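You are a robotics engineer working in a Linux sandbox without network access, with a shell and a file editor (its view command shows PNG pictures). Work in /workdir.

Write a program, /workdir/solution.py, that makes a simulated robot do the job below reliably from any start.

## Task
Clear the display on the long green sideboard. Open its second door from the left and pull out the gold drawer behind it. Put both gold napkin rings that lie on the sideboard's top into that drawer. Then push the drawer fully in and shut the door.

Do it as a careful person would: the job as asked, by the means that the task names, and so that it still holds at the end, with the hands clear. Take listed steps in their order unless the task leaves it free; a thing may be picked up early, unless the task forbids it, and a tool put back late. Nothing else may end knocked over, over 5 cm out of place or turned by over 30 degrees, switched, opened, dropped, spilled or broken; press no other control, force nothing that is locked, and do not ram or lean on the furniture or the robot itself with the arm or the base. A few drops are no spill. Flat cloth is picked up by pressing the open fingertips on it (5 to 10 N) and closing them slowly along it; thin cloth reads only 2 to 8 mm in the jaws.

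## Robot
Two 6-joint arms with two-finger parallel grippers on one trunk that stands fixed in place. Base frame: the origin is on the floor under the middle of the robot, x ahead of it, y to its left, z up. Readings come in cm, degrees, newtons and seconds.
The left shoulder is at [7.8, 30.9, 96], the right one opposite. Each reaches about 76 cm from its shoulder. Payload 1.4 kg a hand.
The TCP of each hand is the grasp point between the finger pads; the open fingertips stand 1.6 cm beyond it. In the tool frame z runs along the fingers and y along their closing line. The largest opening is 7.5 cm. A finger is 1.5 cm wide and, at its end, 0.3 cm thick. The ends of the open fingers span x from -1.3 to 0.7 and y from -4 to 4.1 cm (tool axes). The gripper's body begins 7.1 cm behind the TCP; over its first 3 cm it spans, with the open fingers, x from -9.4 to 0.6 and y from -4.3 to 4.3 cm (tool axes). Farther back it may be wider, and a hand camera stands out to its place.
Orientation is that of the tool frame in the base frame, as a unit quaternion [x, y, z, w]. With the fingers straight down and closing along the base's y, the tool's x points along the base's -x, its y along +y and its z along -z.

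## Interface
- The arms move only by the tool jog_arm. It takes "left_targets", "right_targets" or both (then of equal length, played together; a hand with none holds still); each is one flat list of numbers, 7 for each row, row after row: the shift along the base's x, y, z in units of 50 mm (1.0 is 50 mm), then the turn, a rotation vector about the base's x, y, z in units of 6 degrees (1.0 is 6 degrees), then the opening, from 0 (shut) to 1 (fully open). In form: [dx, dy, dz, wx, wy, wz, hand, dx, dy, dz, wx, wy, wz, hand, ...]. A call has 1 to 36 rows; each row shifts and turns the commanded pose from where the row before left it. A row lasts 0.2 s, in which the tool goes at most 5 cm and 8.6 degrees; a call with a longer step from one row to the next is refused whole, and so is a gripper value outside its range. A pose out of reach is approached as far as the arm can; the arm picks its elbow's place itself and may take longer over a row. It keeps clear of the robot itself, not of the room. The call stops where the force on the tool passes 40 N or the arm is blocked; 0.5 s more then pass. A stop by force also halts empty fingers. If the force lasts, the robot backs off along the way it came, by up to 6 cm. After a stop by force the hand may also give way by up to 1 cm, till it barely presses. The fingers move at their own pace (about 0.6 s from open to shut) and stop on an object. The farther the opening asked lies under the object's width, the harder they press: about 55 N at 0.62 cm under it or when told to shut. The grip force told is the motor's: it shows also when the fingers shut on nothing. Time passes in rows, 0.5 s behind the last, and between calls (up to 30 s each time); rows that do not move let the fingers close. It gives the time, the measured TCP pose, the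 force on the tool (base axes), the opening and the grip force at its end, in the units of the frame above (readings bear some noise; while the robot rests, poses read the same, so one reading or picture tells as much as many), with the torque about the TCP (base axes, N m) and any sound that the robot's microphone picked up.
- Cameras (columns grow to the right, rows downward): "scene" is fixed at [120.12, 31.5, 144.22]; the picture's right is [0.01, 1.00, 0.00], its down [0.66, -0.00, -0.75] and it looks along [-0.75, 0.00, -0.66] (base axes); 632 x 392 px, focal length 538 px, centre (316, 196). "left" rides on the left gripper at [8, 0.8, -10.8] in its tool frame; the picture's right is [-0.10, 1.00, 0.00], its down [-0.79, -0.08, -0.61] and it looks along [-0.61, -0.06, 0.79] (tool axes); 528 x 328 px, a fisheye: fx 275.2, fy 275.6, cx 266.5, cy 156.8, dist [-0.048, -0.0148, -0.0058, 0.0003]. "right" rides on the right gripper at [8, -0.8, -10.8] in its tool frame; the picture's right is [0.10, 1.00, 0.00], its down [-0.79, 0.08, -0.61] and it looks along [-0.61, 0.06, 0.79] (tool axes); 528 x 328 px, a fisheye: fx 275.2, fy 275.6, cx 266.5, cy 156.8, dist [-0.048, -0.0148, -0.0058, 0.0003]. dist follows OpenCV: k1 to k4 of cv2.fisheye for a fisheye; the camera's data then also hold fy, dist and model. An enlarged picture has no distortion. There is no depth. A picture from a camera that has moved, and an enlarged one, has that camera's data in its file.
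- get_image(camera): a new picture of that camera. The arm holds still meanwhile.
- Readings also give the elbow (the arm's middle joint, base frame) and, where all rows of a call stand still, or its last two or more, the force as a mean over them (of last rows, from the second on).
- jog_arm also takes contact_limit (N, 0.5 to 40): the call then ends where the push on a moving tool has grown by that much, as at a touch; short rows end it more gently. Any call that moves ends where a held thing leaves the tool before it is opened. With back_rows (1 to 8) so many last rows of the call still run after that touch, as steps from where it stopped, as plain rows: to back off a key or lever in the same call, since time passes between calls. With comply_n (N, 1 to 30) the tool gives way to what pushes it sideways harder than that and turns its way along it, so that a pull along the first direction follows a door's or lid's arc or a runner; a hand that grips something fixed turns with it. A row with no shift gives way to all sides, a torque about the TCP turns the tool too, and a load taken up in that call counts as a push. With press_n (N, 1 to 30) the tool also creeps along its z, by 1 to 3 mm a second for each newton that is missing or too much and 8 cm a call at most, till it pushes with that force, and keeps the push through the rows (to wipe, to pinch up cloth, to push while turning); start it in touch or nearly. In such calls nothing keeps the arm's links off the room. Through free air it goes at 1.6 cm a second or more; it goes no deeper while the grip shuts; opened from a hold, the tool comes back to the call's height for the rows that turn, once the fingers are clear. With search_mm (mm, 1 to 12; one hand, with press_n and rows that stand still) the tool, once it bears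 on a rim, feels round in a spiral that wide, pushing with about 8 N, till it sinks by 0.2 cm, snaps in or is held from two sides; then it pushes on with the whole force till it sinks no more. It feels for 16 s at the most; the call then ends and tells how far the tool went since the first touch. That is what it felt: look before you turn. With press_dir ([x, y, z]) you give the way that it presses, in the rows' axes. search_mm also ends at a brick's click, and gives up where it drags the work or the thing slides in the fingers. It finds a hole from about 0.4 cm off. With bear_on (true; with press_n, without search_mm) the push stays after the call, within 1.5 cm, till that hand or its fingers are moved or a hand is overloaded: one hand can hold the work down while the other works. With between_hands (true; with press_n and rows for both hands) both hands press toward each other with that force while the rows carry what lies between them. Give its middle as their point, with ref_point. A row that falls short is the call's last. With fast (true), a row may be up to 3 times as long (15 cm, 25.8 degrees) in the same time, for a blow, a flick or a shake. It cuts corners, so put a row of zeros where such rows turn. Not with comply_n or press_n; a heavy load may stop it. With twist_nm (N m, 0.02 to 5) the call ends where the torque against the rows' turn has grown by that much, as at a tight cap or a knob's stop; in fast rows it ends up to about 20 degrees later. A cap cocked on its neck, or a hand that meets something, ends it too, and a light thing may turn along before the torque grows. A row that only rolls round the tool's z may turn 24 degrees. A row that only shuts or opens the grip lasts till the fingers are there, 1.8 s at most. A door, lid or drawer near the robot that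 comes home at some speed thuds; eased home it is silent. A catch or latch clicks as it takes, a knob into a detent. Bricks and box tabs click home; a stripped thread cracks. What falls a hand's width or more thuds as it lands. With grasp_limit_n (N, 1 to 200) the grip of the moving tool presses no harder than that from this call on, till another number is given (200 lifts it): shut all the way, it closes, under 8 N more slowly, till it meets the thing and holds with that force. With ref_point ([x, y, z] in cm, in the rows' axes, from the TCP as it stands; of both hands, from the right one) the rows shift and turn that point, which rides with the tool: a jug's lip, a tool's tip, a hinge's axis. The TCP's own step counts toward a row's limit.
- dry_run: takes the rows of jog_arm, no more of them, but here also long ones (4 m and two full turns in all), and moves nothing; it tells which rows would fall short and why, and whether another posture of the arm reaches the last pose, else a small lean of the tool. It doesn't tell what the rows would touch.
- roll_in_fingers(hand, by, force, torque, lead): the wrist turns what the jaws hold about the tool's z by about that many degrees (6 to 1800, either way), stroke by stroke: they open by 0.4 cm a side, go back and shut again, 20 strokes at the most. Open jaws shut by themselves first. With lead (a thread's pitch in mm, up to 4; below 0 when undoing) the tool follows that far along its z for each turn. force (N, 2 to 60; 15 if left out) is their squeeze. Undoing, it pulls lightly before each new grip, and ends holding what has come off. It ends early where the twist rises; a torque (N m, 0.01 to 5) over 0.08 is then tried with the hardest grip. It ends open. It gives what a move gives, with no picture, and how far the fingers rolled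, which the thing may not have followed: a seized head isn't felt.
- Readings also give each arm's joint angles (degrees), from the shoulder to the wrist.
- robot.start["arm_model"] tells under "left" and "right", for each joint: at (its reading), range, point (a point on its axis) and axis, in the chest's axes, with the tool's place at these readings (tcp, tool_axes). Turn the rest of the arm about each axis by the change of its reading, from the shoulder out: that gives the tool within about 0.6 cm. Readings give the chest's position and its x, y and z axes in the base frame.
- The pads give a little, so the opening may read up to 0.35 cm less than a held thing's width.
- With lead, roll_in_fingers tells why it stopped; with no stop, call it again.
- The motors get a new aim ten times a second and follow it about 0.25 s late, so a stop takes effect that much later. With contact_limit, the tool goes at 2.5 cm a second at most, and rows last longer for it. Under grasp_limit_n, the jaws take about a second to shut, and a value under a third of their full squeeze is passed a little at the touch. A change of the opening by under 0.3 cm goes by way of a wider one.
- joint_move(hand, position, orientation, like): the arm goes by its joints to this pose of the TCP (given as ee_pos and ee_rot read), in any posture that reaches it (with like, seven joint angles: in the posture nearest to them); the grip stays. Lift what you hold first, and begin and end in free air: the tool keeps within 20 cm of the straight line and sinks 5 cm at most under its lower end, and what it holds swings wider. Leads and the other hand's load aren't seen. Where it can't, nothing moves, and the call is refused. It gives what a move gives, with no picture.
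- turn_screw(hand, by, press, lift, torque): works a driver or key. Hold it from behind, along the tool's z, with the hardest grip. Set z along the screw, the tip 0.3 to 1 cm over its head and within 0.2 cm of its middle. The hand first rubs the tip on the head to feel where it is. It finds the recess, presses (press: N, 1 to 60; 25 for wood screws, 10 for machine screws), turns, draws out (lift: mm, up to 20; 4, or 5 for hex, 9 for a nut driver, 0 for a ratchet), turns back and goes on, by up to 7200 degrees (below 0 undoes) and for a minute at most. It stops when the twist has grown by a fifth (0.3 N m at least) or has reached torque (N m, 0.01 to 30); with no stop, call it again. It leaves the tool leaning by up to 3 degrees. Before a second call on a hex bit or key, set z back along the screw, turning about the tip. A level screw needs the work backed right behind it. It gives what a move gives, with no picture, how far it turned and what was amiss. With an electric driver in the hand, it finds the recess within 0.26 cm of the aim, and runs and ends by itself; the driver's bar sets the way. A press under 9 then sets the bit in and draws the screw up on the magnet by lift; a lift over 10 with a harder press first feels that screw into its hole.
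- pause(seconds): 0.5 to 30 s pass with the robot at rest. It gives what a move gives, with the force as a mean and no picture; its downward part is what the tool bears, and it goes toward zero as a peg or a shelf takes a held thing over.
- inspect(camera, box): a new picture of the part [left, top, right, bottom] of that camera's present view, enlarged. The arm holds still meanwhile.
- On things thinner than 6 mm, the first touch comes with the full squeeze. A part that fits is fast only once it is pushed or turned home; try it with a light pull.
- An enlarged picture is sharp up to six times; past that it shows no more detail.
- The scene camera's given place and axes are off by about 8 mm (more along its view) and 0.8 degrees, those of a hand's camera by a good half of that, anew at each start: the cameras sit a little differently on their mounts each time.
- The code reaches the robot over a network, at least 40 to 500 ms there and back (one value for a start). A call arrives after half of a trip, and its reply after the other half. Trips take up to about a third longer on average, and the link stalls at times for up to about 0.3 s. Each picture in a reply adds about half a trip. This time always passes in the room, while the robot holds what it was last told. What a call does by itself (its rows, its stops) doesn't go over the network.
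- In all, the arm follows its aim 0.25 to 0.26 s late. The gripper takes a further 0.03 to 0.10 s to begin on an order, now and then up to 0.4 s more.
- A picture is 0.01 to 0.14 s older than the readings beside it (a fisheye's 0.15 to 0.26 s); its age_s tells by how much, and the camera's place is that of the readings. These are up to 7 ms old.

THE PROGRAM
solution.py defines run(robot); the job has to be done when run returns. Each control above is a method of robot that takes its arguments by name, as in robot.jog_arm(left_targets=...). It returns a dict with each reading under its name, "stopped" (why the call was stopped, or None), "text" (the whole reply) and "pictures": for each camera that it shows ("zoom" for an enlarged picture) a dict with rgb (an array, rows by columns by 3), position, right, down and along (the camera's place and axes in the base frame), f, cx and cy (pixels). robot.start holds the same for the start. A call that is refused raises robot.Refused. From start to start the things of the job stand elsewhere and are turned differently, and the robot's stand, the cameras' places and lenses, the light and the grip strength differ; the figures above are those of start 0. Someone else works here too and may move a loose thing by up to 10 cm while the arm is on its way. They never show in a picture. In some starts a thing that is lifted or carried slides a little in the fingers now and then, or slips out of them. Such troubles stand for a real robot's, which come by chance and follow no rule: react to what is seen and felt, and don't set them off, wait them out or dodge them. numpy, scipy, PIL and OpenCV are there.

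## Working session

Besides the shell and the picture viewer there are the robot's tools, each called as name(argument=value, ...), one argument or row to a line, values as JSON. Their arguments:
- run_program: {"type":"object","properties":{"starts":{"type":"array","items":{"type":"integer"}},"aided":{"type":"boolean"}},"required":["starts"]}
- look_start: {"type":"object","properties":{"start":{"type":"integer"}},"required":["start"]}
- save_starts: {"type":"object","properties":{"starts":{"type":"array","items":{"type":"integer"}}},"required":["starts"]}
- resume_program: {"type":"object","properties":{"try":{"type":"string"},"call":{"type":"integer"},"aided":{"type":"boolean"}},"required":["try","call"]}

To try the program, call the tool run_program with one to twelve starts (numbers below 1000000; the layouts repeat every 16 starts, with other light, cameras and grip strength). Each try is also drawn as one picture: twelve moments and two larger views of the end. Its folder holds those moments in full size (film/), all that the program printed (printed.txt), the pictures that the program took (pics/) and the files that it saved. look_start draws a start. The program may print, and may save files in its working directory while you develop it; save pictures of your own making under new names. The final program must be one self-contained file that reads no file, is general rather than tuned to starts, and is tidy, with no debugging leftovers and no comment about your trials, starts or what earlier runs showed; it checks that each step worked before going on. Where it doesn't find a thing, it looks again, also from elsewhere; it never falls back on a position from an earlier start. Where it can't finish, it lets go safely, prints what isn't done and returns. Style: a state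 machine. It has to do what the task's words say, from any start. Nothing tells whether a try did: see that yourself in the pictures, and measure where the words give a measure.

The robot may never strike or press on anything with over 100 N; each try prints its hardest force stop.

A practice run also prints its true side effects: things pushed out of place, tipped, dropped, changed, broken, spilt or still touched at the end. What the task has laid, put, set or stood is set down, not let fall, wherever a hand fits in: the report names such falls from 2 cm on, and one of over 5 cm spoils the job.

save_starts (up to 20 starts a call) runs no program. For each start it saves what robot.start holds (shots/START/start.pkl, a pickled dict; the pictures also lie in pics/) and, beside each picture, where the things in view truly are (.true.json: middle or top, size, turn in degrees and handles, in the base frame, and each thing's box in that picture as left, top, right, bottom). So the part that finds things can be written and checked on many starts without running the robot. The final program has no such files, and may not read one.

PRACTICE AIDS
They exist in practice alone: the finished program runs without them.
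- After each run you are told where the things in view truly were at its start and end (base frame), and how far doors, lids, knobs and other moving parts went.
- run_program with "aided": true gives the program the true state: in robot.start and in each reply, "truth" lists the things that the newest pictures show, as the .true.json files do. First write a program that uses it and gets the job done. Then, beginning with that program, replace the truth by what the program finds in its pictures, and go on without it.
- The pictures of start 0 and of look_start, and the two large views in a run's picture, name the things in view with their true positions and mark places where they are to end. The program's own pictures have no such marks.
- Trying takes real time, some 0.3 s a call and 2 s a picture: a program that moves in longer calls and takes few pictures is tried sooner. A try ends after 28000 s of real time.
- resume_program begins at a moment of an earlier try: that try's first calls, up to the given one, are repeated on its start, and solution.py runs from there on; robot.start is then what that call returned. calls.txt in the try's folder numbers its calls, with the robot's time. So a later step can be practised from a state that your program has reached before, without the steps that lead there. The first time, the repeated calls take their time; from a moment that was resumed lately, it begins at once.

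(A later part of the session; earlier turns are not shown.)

View /workdir/v/a.png

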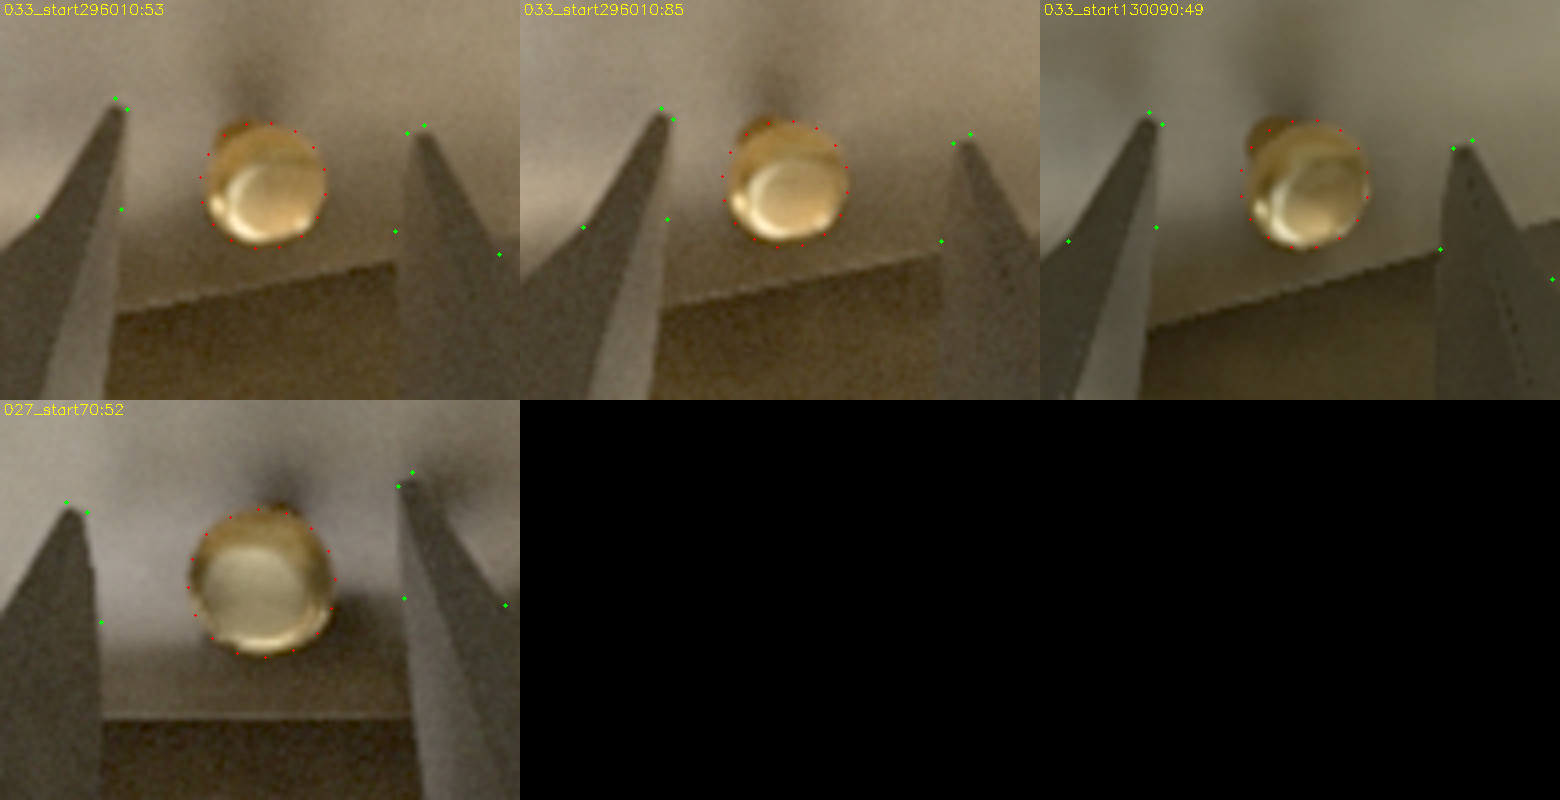

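```bash
cd /workdir; ls; wc -l src/*.py; cat dev/mk.sh; cat dev/sub.py; cat src/a_head.py
```

```text
dev
pics
runs
shots
solution.py
src
src_v1
src_v2
src_v3
start0
v
  227 src/a_head.py
  285 src/b_arm.py
  244 src/c_eyes.py
  182 src/c_view.py
  568 src/d_job.py
 1506 total
#!/bin/bash
cd /workdir
case $1 in
 dev) cat src/a_head.py src/b_arm.py src/c_view.py src/c_eyes.py src/d_job.py dev/w_log.py $2 > solution.py;;
 final) cat src/a_head.py src/b_arm.py src/c_view.py src/c_eyes.py src/d_job.py > solution.py;;
esac
python3 -c "import ast;ast.parse(open('solution.py').read())"
def sub(f,*pairs):
    f='/workdir/src/'+f; s=open(f).read()
    for a,b in pairs:
        assert s.count(a)==1,(f,a,s.count(a))
        s=s.replace(a,b)
    open(f,'w').write(s)
"""Put the two napkin rings into the drawer behind the sideboard's second door, and shut both.

Lengths are in cm and angles in degrees. The sideboard's frame (u, n, z) has its origin on the
floor under the second door's pull, u along the front toward that door's hinge and n into the
sideboard. The frame, the door's angle, the knob and the loose things are found in pictures.
Given here are the build of the robot and of the sideboard, and the zones on its top that are
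kept clear for the lamp, the vase and the bowl.
"""
from collections import Counter, namedtuple
from contextlib import contextmanager, suppress

import cv2
import numpy as np
from scipy import ndimage
from scipy.spatial.transform import Rotation

UP = np.array([0.0, 0.0, 1.0])

# The sideboard, in its own frame.
TOP_Z, TOP_EDGE_N = 76.0, 3.1
DOOR_TOP_Z, DOOR_FRONT_N, DOOR_BACK_N, DOOR_END_U = 73.9, 1.25, 3.05, -3.55
HINGE = np.array([46.8, 2.0, 0.0])
PULL, PULL_WIDTH, PULL_SPACING = np.array([0.0, 1.3, 74.0]), 3.5, 7.6
KNOB, KNOB_RADIUS = np.array([20.65, 5.1, 66.8]), 0.9
DRAWER_U, DRAWER_FRONT_N, DRAWER_FLOOR_Z, DRAWER_RIM_Z = (-1.9, 43.3), 6.55, 64.0, 70.1
RING_RADIUS, RING_HEIGHT, RING_COUNT = 2.2, 2.5, 2

# The arms. Joints: heading, shoulder, elbow (0 is straight), wrist pitch, wrist bend, roll.
SHOULDER_Z, SHOULDER_OUT, UPPER_ARM, FOREARM, WRIST_LINK = 96.0, 2.0, 26.4, 25.23, 7.39
ELBOW_OFFSET = 13.77
WRIST_TO_TCP = np.array([4.4, 0.0, 16.64])
JOINT_LOW = np.array([-148.0, -88.0, 0.0, -88.0, -88.0, -118.0])
JOINT_HIGH = np.array([148.0, 116.0, 161.0, 88.0, 88.0, 118.0])
FULL_OPENING, RING_OPENING = 7.5, 6.8

# In the tool frame: the hand's camera, a line of sight past the fingers, and a finger's outline as
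# that camera sees it (y from the pad outward).
CAMERA, CLEAR_SIGHT = np.array([8.0, 0.0, -10.8]), np.array([-0.31, 0.0, 0.95])
FINGER_OUTLINE = np.array([(-3.13, 0.0, -2.03), (-0.94, 0.0, 1.16), (0.43, 0.0, 1.66),
                           (0.85, 0.13, 1.22), (0.85, 0.7, -1.66), (0.85, 2.13, -5.03)])

Ring = namedtuple("Ring", "centre axis")
Grasp = namedtuple("Grasp", "cost ring arm axes short")


class Trouble(Exception):
    """A step did not work out; the state machine decides whether to try it again."""


# ---------------------------------------------------------------- geometry

def unit(v):
    return v / np.linalg.norm(v, axis=-1, keepdims=True)


def dot(a, b):
    return (a * b).sum(-1)


def vectors(*parts):
    return np.stack(np.broadcast_arrays(*parts), -1).astype(float)


def heading(yaw):
    return vectors(np.cos(np.radians(yaw)), np.sin(np.radians(yaw)), 0.0)


def turned(v, yaw):
    """The vector v turned about the vertical."""
    v = np.asarray(v, float)
    return v[..., :1] * heading(yaw) + v[..., 1:2] * heading(np.add(yaw, 90.0)) + v[..., 2:] * UP


def aim(yaw, tilt):
    """Tool axes with level jaws and the fingers leaning from straight down toward yaw."""
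    tilt = np.radians(tilt)
    x = turned(vectors(-np.cos(tilt), 0.0, -np.sin(tilt)), yaw)
    z = turned(vectors(np.sin(tilt), 0.0, -np.cos(tilt)), yaw)
    return np.stack([x, np.cross(z, x), z], -1)


def grid(*axes):
    """Every combination of the given values, as one flat array for each axis."""
    return [a.ravel().astype(float) for a in np.meshgrid(*axes, indexing="ij")]


@contextmanager
def supposing(thing, **values):
    """Give some attributes other values while a move is planned."""
    before = {name: getattr(thing, name) for name in values}
    vars(thing).update(values)
    try:
        yield
    finally:
        vars(thing).update(before)


def turn_between(start, end):
    return np.degrees(Rotation.from_matrix(end @ start.T).as_rotvec())


def half_height(axis):
    """How far a ring with this axis reaches below its centre."""
    rise = np.minimum(np.abs(axis[..., 2]), 1.0)
    return RING_HEIGHT / 2 * rise + RING_RADIUS * np.sqrt(1 - rise ** 2)


def gap_between(a, b):
    return np.linalg.norm((a - b)[..., :2], axis=-1)


class Room:
    """What is known of the furniture and the things on it."""

    def __init__(self):
        self.origin, self.yaw = None, 0.0
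        self.door, self.drawer = 0.0, 0.0
        self.knob = KNOB.copy()
        self.rings, self.stowed = [], []             # still to be picked up; set down in the drawer
        self.ornaments, self.coasters = [], []       # all of them in the base frame

    def point(self, local):
        return self.origin + turned(local, self.yaw)

    def local(self, point):
        return turned(point - self.origin, -self.yaw)

    def shift(self, by):
        """Put right a first estimate of the origin, and of what was seen along with it."""
        self.origin = self.origin + by
        self.rings = [Ring(centre + by, axis) for centre, axis in self.rings]
        self.ornaments = [centre + by for centre in self.ornaments]

    def on_door(self, local, angle):
        """Where a point of the shut door goes when the door stands at this angle."""
        return self.point(HINGE + turned(np.asarray(local, float) - HINGE, angle))

    def knob_at(self, drawn):
        return self.point(self.knob - vectors(0.0, drawn, 0.0))

    def drawer_middle(self):
        return self.point([np.mean(DRAWER_U), (DRAWER_FRONT_N - self.drawer + TOP_EDGE_N) / 2, DRAWER_FLOOR_Z + 1])

    def floor_under(self, point):
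        return TOP_Z if point[2] > DRAWER_RIM_Z + 2 and self.local(point)[1] > TOP_EDGE_N - 1 else DRAWER_FLOOR_Z

    def on_floor(self, ring):
        """The ring at the height at which it must truly lie."""
        return Ring(np.r_[ring.centre[:2], self.floor_under(ring.centre) + half_height(ring.axis)], ring.axis)

    def in_sight(self, eye, point):
        """Whether nothing but loose things stands between the eye and the point."""
        far = np.linalg.norm(eye - point, axis=-1, keepdims=True)
        steps = np.minimum(np.r_[np.arange(1.5, 22.0, 0.7), np.arange(22.0, 80.0, 3.0)], far)
        line = point[..., None, :] + steps[..., None] * unit(eye - point)[..., None, :]
        fixed = [s for s in self.solids() if s[0] not in ("ring", "coaster", "ornament", "knob", "pull")]
        return distances(line, fixed).min((-1, -2)) > 0

    def solids(self):
        """Upright rounded boxes: (name, x, y, yaw, half sizes in x and y, rounding, bottom, top)."""
        found = [("robot", 6, 0, 0, 12, 42, 0, 78, 86), ("robot", -1, 0, 0, 0, 0, 3.5, 86, 200),
                 ("robot", 6, 0, 0, 0, 0, 8, 0, 78)]
        if self.origin is None:
            return found

        def box(name, u, n, z, rounding=0.0, angle=0.0):
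            x, y, _ = self.on_door([np.mean(u), np.mean(n), 0.0], angle)
            found.append((name, x, y, self.yaw + angle, np.ptp(u) / 2, np.ptp(n) / 2, rounding, *z))

        front, face = (DOOR_FRONT_N, DOOR_BACK_N), DRAWER_FRONT_N - self.drawer
        walls = (DRAWER_FLOOR_Z - 0.6, DRAWER_RIM_Z)
        box("top", (-56, 152), (TOP_EDGE_N, 50), (72, TOP_Z))
        box("carcass", (-56, 152), (DRAWER_FRONT_N + 1, 50), (0, 72))
        box("other doors", (-56, DOOR_END_U), front, (22, DOOR_TOP_Z))
        box("other doors", (48, 152), front, (22, DOOR_TOP_Z))
        box("other pull", -PULL_SPACING + np.array([-0.5, 0.5]) * PULL_WIDTH, (-0.5, 2), (73.3, 74.1))
        box("door", (DOOR_END_U, 47.8), front, (22, DOOR_TOP_Z), angle=self.door)
        box("pull", np.array([-0.5, 0.5]) * PULL_WIDTH, (-0.5, 2), (73.3, 74.1), angle=self.door)
        box("drawer", DRAWER_U, (face, face + 1), walls)
        box("drawer", (DRAWER_U[0], DRAWER_U[0] + 1), (face, 9), walls)
        box("drawer", (DRAWER_U[1] - 1, DRAWER_U[1]), (face, 9), walls)
        box("drawer floor", DRAWER_U, (face, 9), (walls[0], DRAWER_FLOOR_Z))
        box("knob", [self.knob[0]], (face - 1, face), self.knob[2] + np.array([-1, 1]), KNOB_RADIUS)
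        box("lamp", (-32, -19), (20.5, 33), (TOP_Z, 160))
        box("lamp", [-25.5], [27], (121, 160), 21)
        box("vase", [25], [30], (TOP_Z, 120), 12.5)
        box("bowl", (50, 85), [27], (TOP_Z + 6, 90), 17)
        box("bowl", (54, 81), [27], (TOP_Z, 90), 14)
        for (x, y, z), axis in self.rings + self.stowed:
            found.append(("ring", x, y, 0, 0, 0, RING_RADIUS, z - half_height(axis), z + half_height(axis)))
        for x, y, _ in self.coasters:
            found.append(("coaster", x, y, 0, 0, 0, 4.8, DRAWER_FLOOR_Z, DRAWER_FLOOR_Z + 0.8))
        for x, y, _ in self.ornaments:
            found.append(("ornament", x, y, self.yaw, 2.3, 2.3, 0.3, TOP_Z, TOP_Z + 2.5))
            found.append(("ornament", x, y, 0, 0, 0, 2.3, TOP_Z, TOP_Z + 9))
        return found


def distances(points, solids):
    """The signed distance from each point to each solid."""
    x, y, yaw, half_x, half_y, rounding, bottom, top = np.array([s[1:] for s in solids], np.float32).T
    points = points.astype(np.float32)
    dx, dy, z = points[..., :1] - x, points[..., 1:2] - y, points[..., 2:]
    cos, sin = np.cos(np.radians(yaw)), np.sin(np.radians(yaw))

    def combine(a, b):
        outside = np.sqrt(np.maximum(a, 0) ** 2 + np.maximum(b, 0) ** 2)
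        return outside + np.minimum(np.maximum(a, b), 0)

    level = combine(np.abs(dx * cos + dy * sin) - half_x, np.abs(dy * cos - dx * sin) - half_y)
    return combine(level - rounding, np.maximum(bottom - z, z - top))


def finger_spheres(opening, spacing=1.18):
    """Spheres (x, y, z, radius) in the tool frame that fill both fingers."""
    z = np.arange(1.3, -7.0, -spacing)
    radius = np.interp(z, [-7.0, 1.3], [1.4, 0.3])
    back = np.interp(z, [-7.0, -5.6, -4.2, 1.3], [-9.4, -7.6, -5.6, -1.3])
    return np.concatenate([vectors(x, side * (opening / 2 + radius), z, radius)
                           for side in (-1, 1) for x in (0.7 - radius, back + radius)])


def hand_spheres(opening, side):
    body = [(x, y, -8.8, 2.0) for x in (-1.4, -7.4) for y in (-2.6, 2.6)]
    motors = [(-4.4, 0.0, -12.0, 3.2), (-4.4, 0.0, -16.6, 3.5)]
    camera = [(8.8, 0.8 * side, -11.8, 1.8), (5.6, 0.8 * side, -12.0, 0.9), (2.4, 0.8 * side, -12.0, 0.9)]
    return np.concatenate([finger_spheres(opening), body, motors, camera])
```

```bash
cd /workdir; cat src/d_job.py
```

```text
# ---------------------------------------------------------------- the job

class Job:
    """The state machine. Each state is a method that gives the name of the next state."""

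    # state: (how often it may be entered, what follows trouble in it, what follows when it is given up)
    STATES = {
        "find_sideboard": (2, "find_sideboard", "end"),
        "pull_door_ajar": (7, "check_door_open", "end"),
        "swing_door_open": (6, "check_door_open", "end"),
        "check_door_open": (12, "check_door_open", "end"),
        "pull_drawer": (6, "pull_drawer", "end"),
        "find_rings": (24, "find_rings", "push_drawer"),
        "pick_ring": (22, "find_rings", "push_drawer"),
        "stow_ring": (22, "find_rings", "push_drawer"),
        "check_ring": (22, "find_rings", "push_drawer"),
        "push_drawer": (4, "check_drawer_in", "end"),
        "check_drawer_in": (5, "push_drawer", "end"),
        "shut_door": (6, "check_door_shut", "end"),
        "check_door_shut": (8, "check_door_shut", "end"),
    }
    STEPS = ["open the door", "pull out the drawer", "put both rings into the drawer",
             "push the drawer in", "shut the door"]

    def __init__(self, robot):
        self.robot, self.room = robot, Room()
        self.arms = [Arm(robot, self.room, name) for name in ("left", "right")]
        self.arms[0].other, self.arms[1].other = self.arms[::-1]
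        self.eyes = Eyes(robot, self.room, self.arms)
        self.busy, self.done = self.arms[0], set()
        self.visits = Counter()
        self.held, self.tried = None, []             # the ring in the tool's frame; where rings were reached for
        self.knob_look = None                        # the arm and the pose that first saw the knob
        self.door_before, self.deeper = None, 0.0

    def run(self):
        state = "find_sideboard"
        while state != "end":
            self.visits[state] += 1
            tries, after_trouble, given_up = self.STATES[state]
            try:
                state = getattr(self, state)() if self.visits[state] <= tries else given_up
            except (Trouble, ValueError, cv2.error) as trouble:    # the last two: an unreadable picture
                print(f"{state}: {trouble}")
                self.let_go()
                state = after_trouble
        self.let_go()
        for arm in self.arms:
            with suppress(Trouble):
                arm.park()
        missing = [step for step in self.STEPS if step not in self.done]
        print("Not done: " + "; ".join(missing) if missing else "The job is done.")

    def let_go(self):
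        """Set down what is held, open the fingers and draw the hands back."""
        arm = self.busy
        with suppress(Trouble):
            if self.held and arm.width > 1.5:
                centre = arm.position + arm.axes @ self.held.centre
                drop = centre[2] - half_height(arm.axes @ self.held.axis) - self.room.floor_under(centre)
                arm.follow(arm.position - (drop + 0.6) * UP, arm.axes, 2.5, contact_limit=25)
            self.held = None
            if arm.opening < arm.width - 0.5:
                arm.grip(min(arm.width + 2.0, FULL_OPENING))
            for arm in self.arms:
                arm.retreat()

    def find_sideboard(self):
        def found():
            return any(self.eyes.find_front(camera) for camera in ("scene", "left", "right"))

        seen = found()
        for swing in (0, 45, -45, 90):
            if not seen:
                for arm in self.arms:
                    arm.go(arm.home + [swing, 0, 0, 0, 0, 0], FULL_OPENING)
                seen = found()
        if not seen:
            raise Trouble("the sideboard is not seen")
        for arm in self.arms[::-1]:
            arm.park()
        self.room.rings, _ = self.eyes.survey(self.eyes.view("scene"))
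        return "pull_door_ajar"

    # the door

    def pull_pose(self, angle, tilt):
        """The tool with its fingers beside the pull and their backs at the door's face."""
        axes = aim(self.room.yaw + 90 + angle, tilt)
        gap = 0.15 + 0.015 * np.maximum(36.0 - tilt, 0.0)
        corner = self.room.on_door(vectors(0.0, DOOR_FRONT_N - gap, DOOR_TOP_Z - 0.8), angle)
        return corner - axes @ [-1.3, 0.0, 1.6], axes

    def pull_door_ajar(self):
        room, tilts, plans = self.room, np.arange(17.0, 60.0, 4.0), []
        for arm in self.arms:
            position, axes = self.pull_pose(room.door, tilts)
            cost = arm.strain(position - 9 * axes[..., 2], axes, 6.0) + np.abs(tilts - 38) / 5
            for angle in (room.door, 13.0, 16.0, 19.0, 23.0):
                with supposing(room, door=angle):
                    cost = cost + arm.strain(*self.pull_pose(angle, tilts), 4.0, ("door", "pull", "other pull")) / 3
                if angle >= 13:
                    plans.append((cost.min() + (23 - angle), arm, tilts[cost.argmin()], angle))
        cost, arm, tilt, goal = min(plans, key=lambda plan: plan[0])
        if not np.isfinite(cost):
            raise Trouble("the door's pull is out of reach")
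        self.busy = arm
        position, axes = self.pull_pose(room.door, tilt)
        ahead = axes[:, 2]
        arm.travel(position - 9 * ahead, axes, 6.0)
        for stand_off, within in ((3.5, 0.5), (1.2, 0.3)):
            shift = self.eyes.measure_pulls(arm)
            room.shift(shift * [1, 1, 0])
            if np.linalg.norm(shift[:2]) > 1.8:
                return "pull_door_ajar"
            position = self.pull_pose(room.door, tilt)[0] + shift[2] * UP
            arm.move(position - stand_off * ahead, axes, 5.0)
            arm.settle(position - stand_off * ahead, within)
        arm.follow(position + 0.2 * ahead + 0.3 * heading(room.yaw + 90 + room.door), axes, 2.5, contact_limit=22)
        if abs(arm.grip(0.0) - PULL_WIDTH) > 0.5:
            raise Trouble("the fingers missed the door's pull")
        for angles in np.array_split(np.linspace(room.door, goal, 21)[1:], [3]):
            positions, turns = self.pull_pose(angles, tilt)
            arm.move(positions + shift[2] * UP, turns, 4.0)
            room.door = angles[-1]
        arm.grip(5.5)
        away = arm.position - 3 * arm.axes[:, 2]
        arm.move([away, away - arm.axes[:, 2] + 5 * UP], speed=6.0)
        return "check_door_open"

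    def pushing_poses(self, arm, angle, way):
        """Tool poses, with their costs, in which the shut fingers touch the door at this angle.

        Way is 1 for its inner face, to open it, and -1 for its outer face, to shut it.
        """
        room = self.room
        radius, swing, tilt, dip = grid([24, 30, 36, 41], np.arange(-60, 61, 15),
                                        [5, 15, 25, 35, 45, 53, 60, 66, 71], [3.0, 1.6, 0.5])
        spot = room.on_door(vectors(HINGE[0] - radius, DOOR_BACK_N if way > 0 else DOOR_FRONT_N, 0.0), angle)
        push = heading(room.yaw + angle - 90 * way)
        axes = aim(arm.bearing(spot) + swing, tilt)
        fingers = finger_spheres(0.0, 0.25)
        offsets = fingers[:, :3] @ np.swapaxes(axes, -1, -2)
        lows, leads = offsets[..., 2] - fingers[:, 3], offsets @ push + fingers[:, 3]
        lows -= (lowest := lows.min(1))[:, None]

        def lead(depth):
            return np.where(lows < depth[:, None], leads, -np.inf).max(1)

        position = spot - lead(dip)[:, None] * push + (DOOR_TOP_Z - dip - lowest)[:, None] * UP
        with supposing(room, door=angle):
            cost = arm.strain(position, axes, 0.0, ("door",))
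        cost += 1.5 * (lead(dip + 1) - lead(dip)) + 1.5 * (3 - dip) ** 2 + (41 - radius) / 12 + (swing / 50) ** 2
        return position, axes, cost

    def plan_push(self, arm, angles, way):
        """The best way for this arm to push the door through as many of the angles as it can."""
        steps = [self.pushing_poses(arm, angle, way) for angle in angles]
        position, axes, cost = steps[0]
        cost += arm.strain(position + 5 * UP, axes, 0.0, ("door",))
        chain, total = cheapest_chain([step[2] for step in steps], [arm.solve(*step[:2]) for step in steps], 0.012)
        return (np.array([step[0][k] for step, k in zip(steps, chain)]),
                np.array([step[1][k] for step, k in zip(steps, chain)]), total)

    def widest_opening(self):
        """The door is opened only as far as a hand can fetch it back from."""
        for angle in np.arange(90.0, 76.0, -1.0):
            if any(np.isfinite(self.pushing_poses(arm, angle + 1.5, -1)[2]).any() for arm in self.arms):
                break
        return angle

    def push_door(self, goal, way):
        """Swing the door toward the goal with the fingertips, which reach down over its top edge."""
        room, plans = self.room, []
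        count = max(2, int(abs(goal - room.door) / 4.5) + 1)
        for arm in self.arms:
            for margin in (6.0, 3.0, 1.0, -1.0):
                angles = np.linspace(room.door - way * margin, goal, count + 1)
                positions, axes, cost = self.plan_push(arm, angles, way)
                if len(positions) > 1:
                    reached = angles[len(positions) - 1]
                    plans.append((cost + 12 * abs(goal - reached) - 8 * margin, arm, positions, axes, reached))
                    break
        if not plans:
            raise Trouble("the door is out of reach")
        _, arm, positions, axes, reached = min(plans, key=lambda plan: plan[0])
        self.busy, self.door_before = arm, room.door
        positions = positions - self.deeper * UP
        arm.travel(positions[0] + 6 * UP, axes[0], 0.0)
        arm.settle(positions[0] + 6 * UP, 0.5)
        arm.follow(positions[0], axes[0], 2.5, contact_limit=25)
        arm.settle(positions[0], 0.7, 1)
        if arm.position[2] > positions[0, 2] + 1.5:
            raise Trouble("the fingers did not get down beside the door")
        push = heading(room.yaw + reached - 90 * way)
        for first in range(1, len(positions) - 1, 4):
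            last = min(first + 4, len(positions) - 1)
            arm.move(positions[first:last], axes[first:last], 4.0)
            arm.trim[2] = np.clip(arm.trim[2] + 0.7 * (positions[last - 1] - arm.position)[2], -2, 2)
        room.door = reached
        if reached > 0:
            arm.move(positions[-1], axes[-1], 2.0)
        else:
            self.press_home(arm, positions[-1], axes[-1], push)
        arm.move([arm.position - 2 * push, arm.position - 2.5 * push + 7 * UP], speed=6.0)

    @staticmethod
    def press_home(arm, position, axes, push):
        """Ease a door or drawer to about this pose and on, until it yields no more."""
        halts = 0
        for beyond in (0.0, *np.arange(1.0, 6.0, 0.8)):
            before, limit = arm.position, np.clip(25 + arm.force @ push, 10, 25)
            stopped = arm.follow(position + beyond * push, axes, 0.7, contact_limit=float(limit))
            if dot(arm.position - before, push) < 0.3:
                halts += bool(stopped)
                if halts == 2 or dot(arm.command - arm.position, push) > 1.3:
                    return
        if not halts:
            raise Trouble("no stop was felt")

    def swing_door_open(self):
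        self.push_door(self.widest_opening(), 1)
        return "check_door_open"

    def check_door(self):
        """Look at the door. If the fingers passed over it, they go deeper next time."""
        room, seen = self.room, self.eyes.measure_door()
        if self.door_before is not None and abs(seen - room.door) > 5 and abs(seen - self.door_before) < 5:
            self.deeper = min(self.deeper + 0.7, 2.1)
        self.door_before = None
        room.door = max((seen + room.door) / 2 if seen > 10 and abs(seen - room.door) < 6 else seen, 0.0)

    def check_door_open(self):
        self.check_door()
        if self.room.door < 10:
            return "pull_door_ajar"
        if self.room.door < min(self.widest_opening() - 4, 83.0):
            return "swing_door_open"
        self.done.add("open the door")
        return "pull_drawer"

    def shut_door(self):
        self.push_door(0.0, -1)
        return "check_door_shut"

    def check_door_shut(self):
        self.check_door()
        if self.room.door > 0.8:
            return "shut_door"
        self.done.add("shut the door")
        return "end"

    # the drawer

    def knob_pose(self, drawn, axes):
        """The tool with the knob's head between the ends of its pads, less deep if it comes at a slant."""
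        slant = np.abs(axes[..., 1] @ heading(self.room.yaw + 90))
        return self.room.knob_at(drawn) - (axes @ vectors(-0.2, 0.0, 0.5 + slant)[..., None])[..., 0]

    def plan_pull(self, stops):
        """The arm and its tool's axes at each stop, with some reach to spare should the knob lie a little off."""
        room, plans = self.room, []
        swing, tilt = grid(np.arange(-40, 41, 5), np.arange(55, 86, 5))
        axes = aim(room.yaw + 90 + swing, tilt)
        doubts = turned([(0.0, 1.0, -2.0), (-2.0, 0.0, 0.0), (2.0, 0.0, 0.0)], room.yaw)[:, None]
        for arm in self.arms:
            costs, poses = [], []
            for drawn in stops:
                with supposing(room, drawer=drawn, knob=KNOB):
                    poses.append(self.knob_pose(drawn, axes))
                    costs.append(arm.strain(poses[-1], axes, 3.0, ("knob", "drawer", "carcass")) + (swing / 25) ** 2)
            stand_off = poses[0] - 7 * axes[..., 2]
            joints = arm.solve(np.concatenate([poses[0] + doubts, stand_off + doubts]), axes)
            lack = np.maximum(np.maximum(35 - joints[..., 2], abs(joints[..., 4]) - 68), 0).max(0)
            costs[0] += arm.strain(stand_off, axes, 4.5) + np.minimum(lack, 25) ** 2 / 5
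            costs[0] += np.where(abs(swing) > 25, np.inf, (swing / 10) ** 2 + ((tilt - 75) / 8) ** 2)
            chain, cost = cheapest_chain(costs, [arm.solve(pose, axes) for pose in poses], 0.03)
            if len(chain) == len(stops):
                plans.append((cost, arm, axes[chain]))
        if not plans:
            raise Trouble("the drawer's knob is out of reach")
        return min(plans, key=lambda plan: plan[0])[1:]

    def sight_knob(self, arm, axes):
        """Note where this hand sees the knob, and give the tool's place for gripping it."""
        room, knob = self.room, self.eyes.measure_knob(arm)
        if room.drawer:
            room.drawer = max(room.knob[1] - knob[1], 0.0)
        room.knob = knob + [0.0, room.drawer, 0.0]
        return self.knob_pose(room.drawer, axes)

    def pull_drawer(self):
        room = self.room
        travel = np.clip(4.5 + 2.0 * np.tan(np.radians(min(room.door, 88.0))), 19.0, 24.0)
        if room.drawer > travel - 4:
            self.done.add("pull out the drawer")
            self.eyes.survey(self.eyes.look_at(room.drawer_middle(), room.yaw + 90))
            return "find_rings"
        stops = np.linspace(room.drawer, travel, 7)
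        arm, axes = self.plan_pull(stops)
        self.busy, ahead = arm, axes[0][:, 2]
        arm.travel(self.knob_pose(stops[0], axes[0]) - 7 * ahead, axes[0], 4.5)
        position = self.sight_knob(arm, axes[0]) - 3.5 * ahead
        arm.move(position, axes[0], 5.0)
        arm.settle(position, 0.5)
        position = self.sight_knob(arm, axes[0])
        self.knob_look = self.knob_look or (arm, arm.position, axes[0], room.knob[1])
        arm.opening = 4.0
        arm.creep(position, axes[0])
        with suppress(Trouble):
            position += np.clip(self.sight_knob(arm, axes[0]) - position, -1.0, 1.0)
        arm.creep(position, axes[0])
        if not 0.6 < arm.grip(0.0) < 2.4:
            raise Trouble("the fingers missed the knob")
        start = room.local(arm.position)[1]
        stops = np.linspace(room.drawer, max(travel, room.drawer), len(axes))
        positions, inward = self.knob_pose(stops, axes), heading(room.yaw + 90)
        if not arm.follow(positions[1:], axes[1:], 4.0):
            arm.follow(positions[-1] - max(dot(arm.position - positions[-1], inward), 0.0) * inward, axes[-1], 4.0)
        room.drawer += start - room.local(arm.position)[1]
        arm.grip(4.5)
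        arm.move(arm.position - 3.5 * arm.axes[:, 2], speed=5.0)
        drawn = room.knob[1] - self.eyes.measure_knob(arm)[1]
        if abs(drawn - room.drawer) > 2:
            room.drawer = max(drawn, 0.0)
        arm.move(arm.position + 8 * UP, speed=8.0)
        return "pull_drawer"

    def push_drawer(self):
        room, plans = self.room, []
        room.rings, room.stowed, room.coasters = [], [], []
        stops = np.linspace(room.drawer + 3, 0.0, 8)
        aside, swing, tilt = grid([-10, -6, 6, 10], np.arange(-45, 46, 15), np.arange(45, 86, 10))
        axes = aim(room.yaw + 90 + swing, tilt)

        def pose(drawn):
            spot = room.point(vectors(KNOB[0] + aside, DRAWER_FRONT_N - drawn, KNOB[2] - 0.6))
            return spot - axes @ [-0.5, 0.0, 1.7]

        for arm in self.arms:
            costs = []
            for drawn in stops:
                with supposing(room, drawer=min(drawn, room.drawer)):
                    costs.append(arm.strain(pose(drawn), axes, 0.0, ("drawer", "drawer floor", "carcass"))
                                 + (swing / 30) ** 2 + ((tilt - 75) / 20) ** 2)
            costs[0] += arm.strain(pose(stops[0] + 3) + 3 * UP, axes, 0.0)
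            for choice in np.unique(aside):
                chain, cost = cheapest_chain([np.where(aside == choice, c, np.inf) for c in costs],
                                             [arm.solve(pose(drawn), axes) for drawn in stops], 0.02)
                if len(chain) == len(stops):
                    plans.append((cost, arm, np.array([pose(d)[k] for d, k in zip(stops, chain)]), axes[chain]))
        if not plans:
            raise Trouble("the drawer's front is out of reach")
        _, arm, positions, axes = min(plans, key=lambda plan: plan[0])
        self.busy, inward = arm, heading(room.yaw + 90)
        arm.travel(positions[0] - 3 * inward + 3 * UP, axes[0], 0.0)
        arm.move(positions[0], axes[0], 5.0)
        arm.settle(positions[0], 0.5)
        try:
            arm.move(positions[1:-1], axes[1:-1], 3.5)
            arm.trim[2] += positions[-2, 2] - arm.position[2]
            self.press_home(arm, positions[-1], axes[-1], inward)
        finally:
            room.drawer = np.clip(dot(positions[-1] - arm.position, inward), 0.0, room.drawer)
        arm.move(arm.position - 6 * inward, speed=6.0)
        return "check_drawer_in"

    def check_drawer_in(self):
        """The knob must be seen as far in as it was before the drawer was pulled."""
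        room, (arm, position, axes, shut) = self.room, self.knob_look
        self.busy, ahead = arm, axes[:, 2]
        position = position - room.drawer * heading(room.yaw + 90) * (room.drawer > 1.5)
        arm.travel(position - 3 * ahead, axes, 4.5)
        arm.move(position, axes, 5.0)
        arm.settle(position, 0.4)
        room.drawer = max(shut - self.eyes.measure_knob(arm)[1], 0.0)
        arm.move(position - 3 * ahead, axes, 6.0)
        if room.drawer > 0.9:
            return "push_drawer"
        self.done.add("push the drawer in")
        return "shut_door"

    # the rings

    def find_rings(self):
        """Look from one place after another, until a ring is found to pick up or both lie in the drawer.

        A ring that has fallen into the drawer or lies there on its side is picked up too, to be set down flat.
        """
        room = self.room

        def apart(rings, others):
            return [ring for ring in rings if all(gap_between(ring.centre, other.centre) > 4.0 for other in others)]

        for view in self.eyes.viewpoints():
            on_top, inside = ([room.on_floor(ring) for ring in rings] for rings in self.eyes.survey(view))
            room.stowed = apart(room.stowed, [ring for ring in inside if ring.axis[2] < 0.5])
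            missing = max(RING_COUNT - len(room.stowed), 0)
            fallen = apart(inside, room.stowed)[:missing]
            seen = (on_top if len(inside) < RING_COUNT else []) + fallen
            room.rings = seen + apart(room.rings, seen)[:max(missing - len(seen), 0)]
            if any(np.isfinite(self.plan_pick(ring).cost) for ring in room.rings):
                return "pick_ring"
            room.stowed, room.rings = room.stowed + fallen, apart(room.rings, fallen)
            if len(inside) >= RING_COUNT:
                break
        else:
            if len(room.stowed) < RING_COUNT:
                print("a ring is not seen anywhere within reach")
                return "push_drawer"
        self.done.add("put both rings into the drawer")
        return "push_drawer"

    @staticmethod
    def ring_pose(ring, axes, short):
        """The tool with its pads on both sides of a ring and their ends just over the floor.

        At the end of the arm's reach it stays short of that, and so much higher.
        """
        height = ring.centre[2] - half_height(ring.axis) + 0.5 - 1.3 * axes[..., 2, 2] - 1.0 * axes[..., 2, 0]
        grasp = vectors(-0.3 - 0.5 * short, 0.0, 0.3 + short)
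        return vectors(*ring.centre[:2], height) - (axes @ grasp[..., None])[..., 0]

    def plan_pick(self, ring):
        """The best grasp of this ring; its cost is inf if there is none, or after too many tries.

        A grasp that stays too short still serves to look at the ring from near by.
        """
        room, plans = self.room, []
        swing, tilt, short = grid(np.arange(-90, 91, 10), np.arange(0, 76, 3), [0.0, 0.4, 0.8, 1.1, 2.2, 3.5])
        tries = sum(gap_between(place, ring.centre) < 3 for place in self.tried)
        for arm in self.arms:
            axes = aim(arm.bearing(ring.centre) + swing, tilt)
            position, stand_off = self.ring_pose(ring, axes, short), self.ring_stand_off(ring, axes)
            cost = (swing / 40) ** 2 + 12 * short + 100 * np.maximum(short - 0.8, 0)
            if ring.axis[2] > 0.5:
                cost += ((tilt - 30) / 14) ** 2
            else:
                cost += 200 * (axes[..., 1] @ ring.axis) ** 2 + np.minimum(tilt, abs(tilt - 60) + 6) / 2
            with supposing(room, rings=[other for other in room.rings if other is not ring]):
                cost += arm.strain(position, axes, RING_OPENING, ("top", "drawer floor", "coaster"))
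                for away in (4 * UP - unit(axes[..., 2] * [1, 1, 0] + 1e-9) / 2, stand_off / 2, stand_off):
                    cost += arm.strain(position + away, axes, RING_OPENING) / 3
            k = cost.argmin()
            plans.append(Grasp(cost[k] + (8 * tries if tries < 6 else np.inf), ring, arm, axes[k], short[k]))
        return min(plans, key=lambda plan: plan.cost)

    @staticmethod
    def ring_stand_off(ring, axes):
        """From where the ring is looked at: behind the grasp, and with the camera over the top's edge."""
        rise = 4.0 if ring.centre[2] < TOP_Z else 2.0 + 13.0 * np.maximum(0.57 + axes[..., 2, 2:], 0.0)
        return rise * UP - 6.0 * axes[..., 2]

    def pick_ring(self):
        room = self.room
        cost, ring, arm, axes, short = min(map(self.plan_pick, room.rings), key=lambda plan: plan.cost)
        if not np.isfinite(cost):
            raise Trouble("a ring is out of reach")
        self.busy, stand_off = arm, self.ring_stand_off(ring, axes)
        self.tried.append(ring.centre)
        position = self.ring_pose(ring, axes, short)
        leeway = 2.0 if arm.solve(position, axes)[2] > 35 else 0.7
        arm.travel(position + stand_off, axes, RING_OPENING)
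        room.rings = [other for other in room.rings if other is not ring]
        seen = self.eyes.measure_ring(arm, ring)
        if seen is None:
            return "find_rings"
        if gap_between(seen.centre, ring.centre) > leeway or abs(seen.axis @ ring.axis) < 0.9 or short > 1.5:
            room.rings = room.rings + [room.on_floor(seen)]
            return "pick_ring"
        position = self.ring_pose(seen, axes, short) + 0.45 * stand_off
        arm.move(position, axes, 6.0)
        arm.settle(position, 0.4)
        ring = self.eyes.measure_ring(arm, seen)
        if ring is None or gap_between(seen.centre, ring.centre) > 2.0:
            arm.retreat()
            return "find_rings"
        position = self.ring_pose(ring, axes, short)
        arm.follow(position, axes, 2.5, contact_limit=22)
        arm.settle(position, 0.4, 2)
        if np.linalg.norm(arm.position - position) > 1.3:
            raise Trouble("the fingers did not get around the ring")
        if not 2.0 < arm.grip(0.0) < 5.2:
            arm.grip(RING_OPENING)
            raise Trouble("the fingers missed the ring")
        self.held = Ring(arm.axes.T @ (ring.centre - arm.position) * [1, 0, 1], arm.axes.T @ ring.axis)
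        return "stow_ring"

    def plan_stow(self, arm):
        """A free place in the drawer, as the pose that sets the held ring down there as flat as can be."""
        room, held = self.room, self.held
        gripped = np.degrees(np.arctan2(-arm.axes[2, 0], -arm.axes[2, 2]))
        u, depth, swing, tilt = grid(np.arange(12, 30, 2.1), np.arange(5, 14, 1.5), np.arange(-60, 61, 15),
                                     [t for t in gripped + np.arange(-60, 61, 10) if -8 < t < 66])
        spots = room.point(vectors(u, DRAWER_FRONT_N - room.drawer + depth, DRAWER_FLOOR_Z))
        axes = aim(arm.bearing(spots) + swing, tilt)
        spots[:, 2] += half_height(axes @ held.axis)
        positions = spots - axes @ held.centre
        above = positions + (TOP_Z + 4 - DRAWER_FLOOR_Z) * UP
        cost = arm.strain(positions + 0.4 * UP, axes, 6.0, ("drawer floor",))
        cost += (arm.strain(above, axes, 5.0) + arm.strain((positions + above) / 2, axes, 5.0)) / 2
        gaps = distances(spots, [s for s in room.solids() if s[0] in ("ring", "coaster", "drawer")]).min(1)
        gaps = np.minimum(gaps, TOP_EDGE_N - room.local(spots)[:, 1])
        cost += np.where(gaps > RING_RADIUS + 0.8, np.maximum(5.5 - gaps, 0) ** 2, np.inf)
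        cost += np.maximum(np.abs(u - np.mean(DRAWER_U)) - 4.0, 0) ** 2
        lean = np.degrees(np.arccos(np.minimum(np.abs(axes @ held.axis)[:, 2], 1.0)))
        cost += (np.minimum(lean, 60) / 8) ** 2 + (swing / 40) ** 2 + gap_between(above, arm.position) / 15
        k = cost.argmin()
        if not np.isfinite(cost[k]):
            raise Trouble("no free place in the drawer is in reach")
        return spots[k], positions[k], axes[k]

    def plan_carry(self, arm, goal, goal_axes):
        """Poses that keep the ring low and over the top or the drawer, up to just above the goal."""
        room, plans = self.room, []
        u, n, z = room.local(arm.position)
        inward = -heading(arm.bearing(arm.position)) * (arm.joints[2] < 30)
        for lift in (4.0, 6.5, 9.0, 14.0, 17.0):
            corners = [arm.position + lift * UP + inward, np.r_[goal[:2], z + lift]]
            if z > TOP_Z:
                corners.insert(1, room.point([np.clip(u, 6.0, 35.0), np.clip(n, 6.0, 9.0), z + lift]))
            share = np.r_[0.0, np.cumsum(np.linalg.norm(np.diff(corners, axis=0), axis=1) + 0.01)]
            t = np.linspace(0.0, 1.0, 15)
            positions = vectors(*(np.interp(t * share[-1], share, c) for c in np.transpose(corners)))
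            turn = np.radians(turn_between(arm.axes, goal_axes))
            axes = Rotation.from_rotvec(np.outer(t, turn)).as_matrix() @ arm.axes
            joints = arm.solve(positions - 1.2 * UP, axes)
            beyond = np.maximum(np.maximum(JOINT_LOW + 3 - joints, joints - JOINT_HIGH + 3), 0).max()
            gap = arm.clearance(joints, 4.4, arm.other.joints).min()
            plans.append((lift + 10 * max(1.5 - gap, 0) + beyond, positions, axes))
        return min(plans, key=lambda plan: plan[0])[1:]

    def stow_ring(self):
        arm = self.busy
        spot, goal, goal_axes = self.plan_stow(arm)
        positions, axes = self.plan_carry(arm, goal, goal_axes)
        arm.trim = np.zeros(3)
        arm.move(positions[0], axes[0], 6.0)
        arm.move(np.vstack([positions[1:], goal + 2 * UP]), np.concatenate([axes[1:], [goal_axes]]), 10.0)
        arm.settle(goal + 2 * UP, 0.7, 1)
        arm.follow(goal - 0.8 * UP, goal_axes, 2.5, contact_limit=15)
        if arm.position[2] > goal[2] + 1.0:
            arm.follow(goal - 1.2 * UP, goal_axes, 2.0, contact_limit=22)
        if arm.width < 1.5:
            raise Trouble("the ring slipped out of the fingers")
        arm.grip(arm.width + 1.6)
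        self.held = None
        self.room.stowed.append(Ring(spot, UP))
        arm.move(goal + 11 * UP, goal_axes, 8.0)
        return "check_ring"

    def check_ring(self):
        """Look where the ring that was set down has come to rest."""
        room = self.room
        spot = room.stowed[-1].centre
        _, inside = self.eyes.survey(self.eyes.look_at(spot))
        ring = min(inside, key=lambda seen: gap_between(seen.centre, spot), default=None)
        if ring is None:
            raise Trouble("the ring is not seen in the drawer from here")
        if gap_between(ring.centre, spot) < 3.5 or len(room.stowed) == 1:
            room.stowed[-1] = room.on_floor(ring)
        return "find_rings"


def run(robot):
    Job(robot).run()
```

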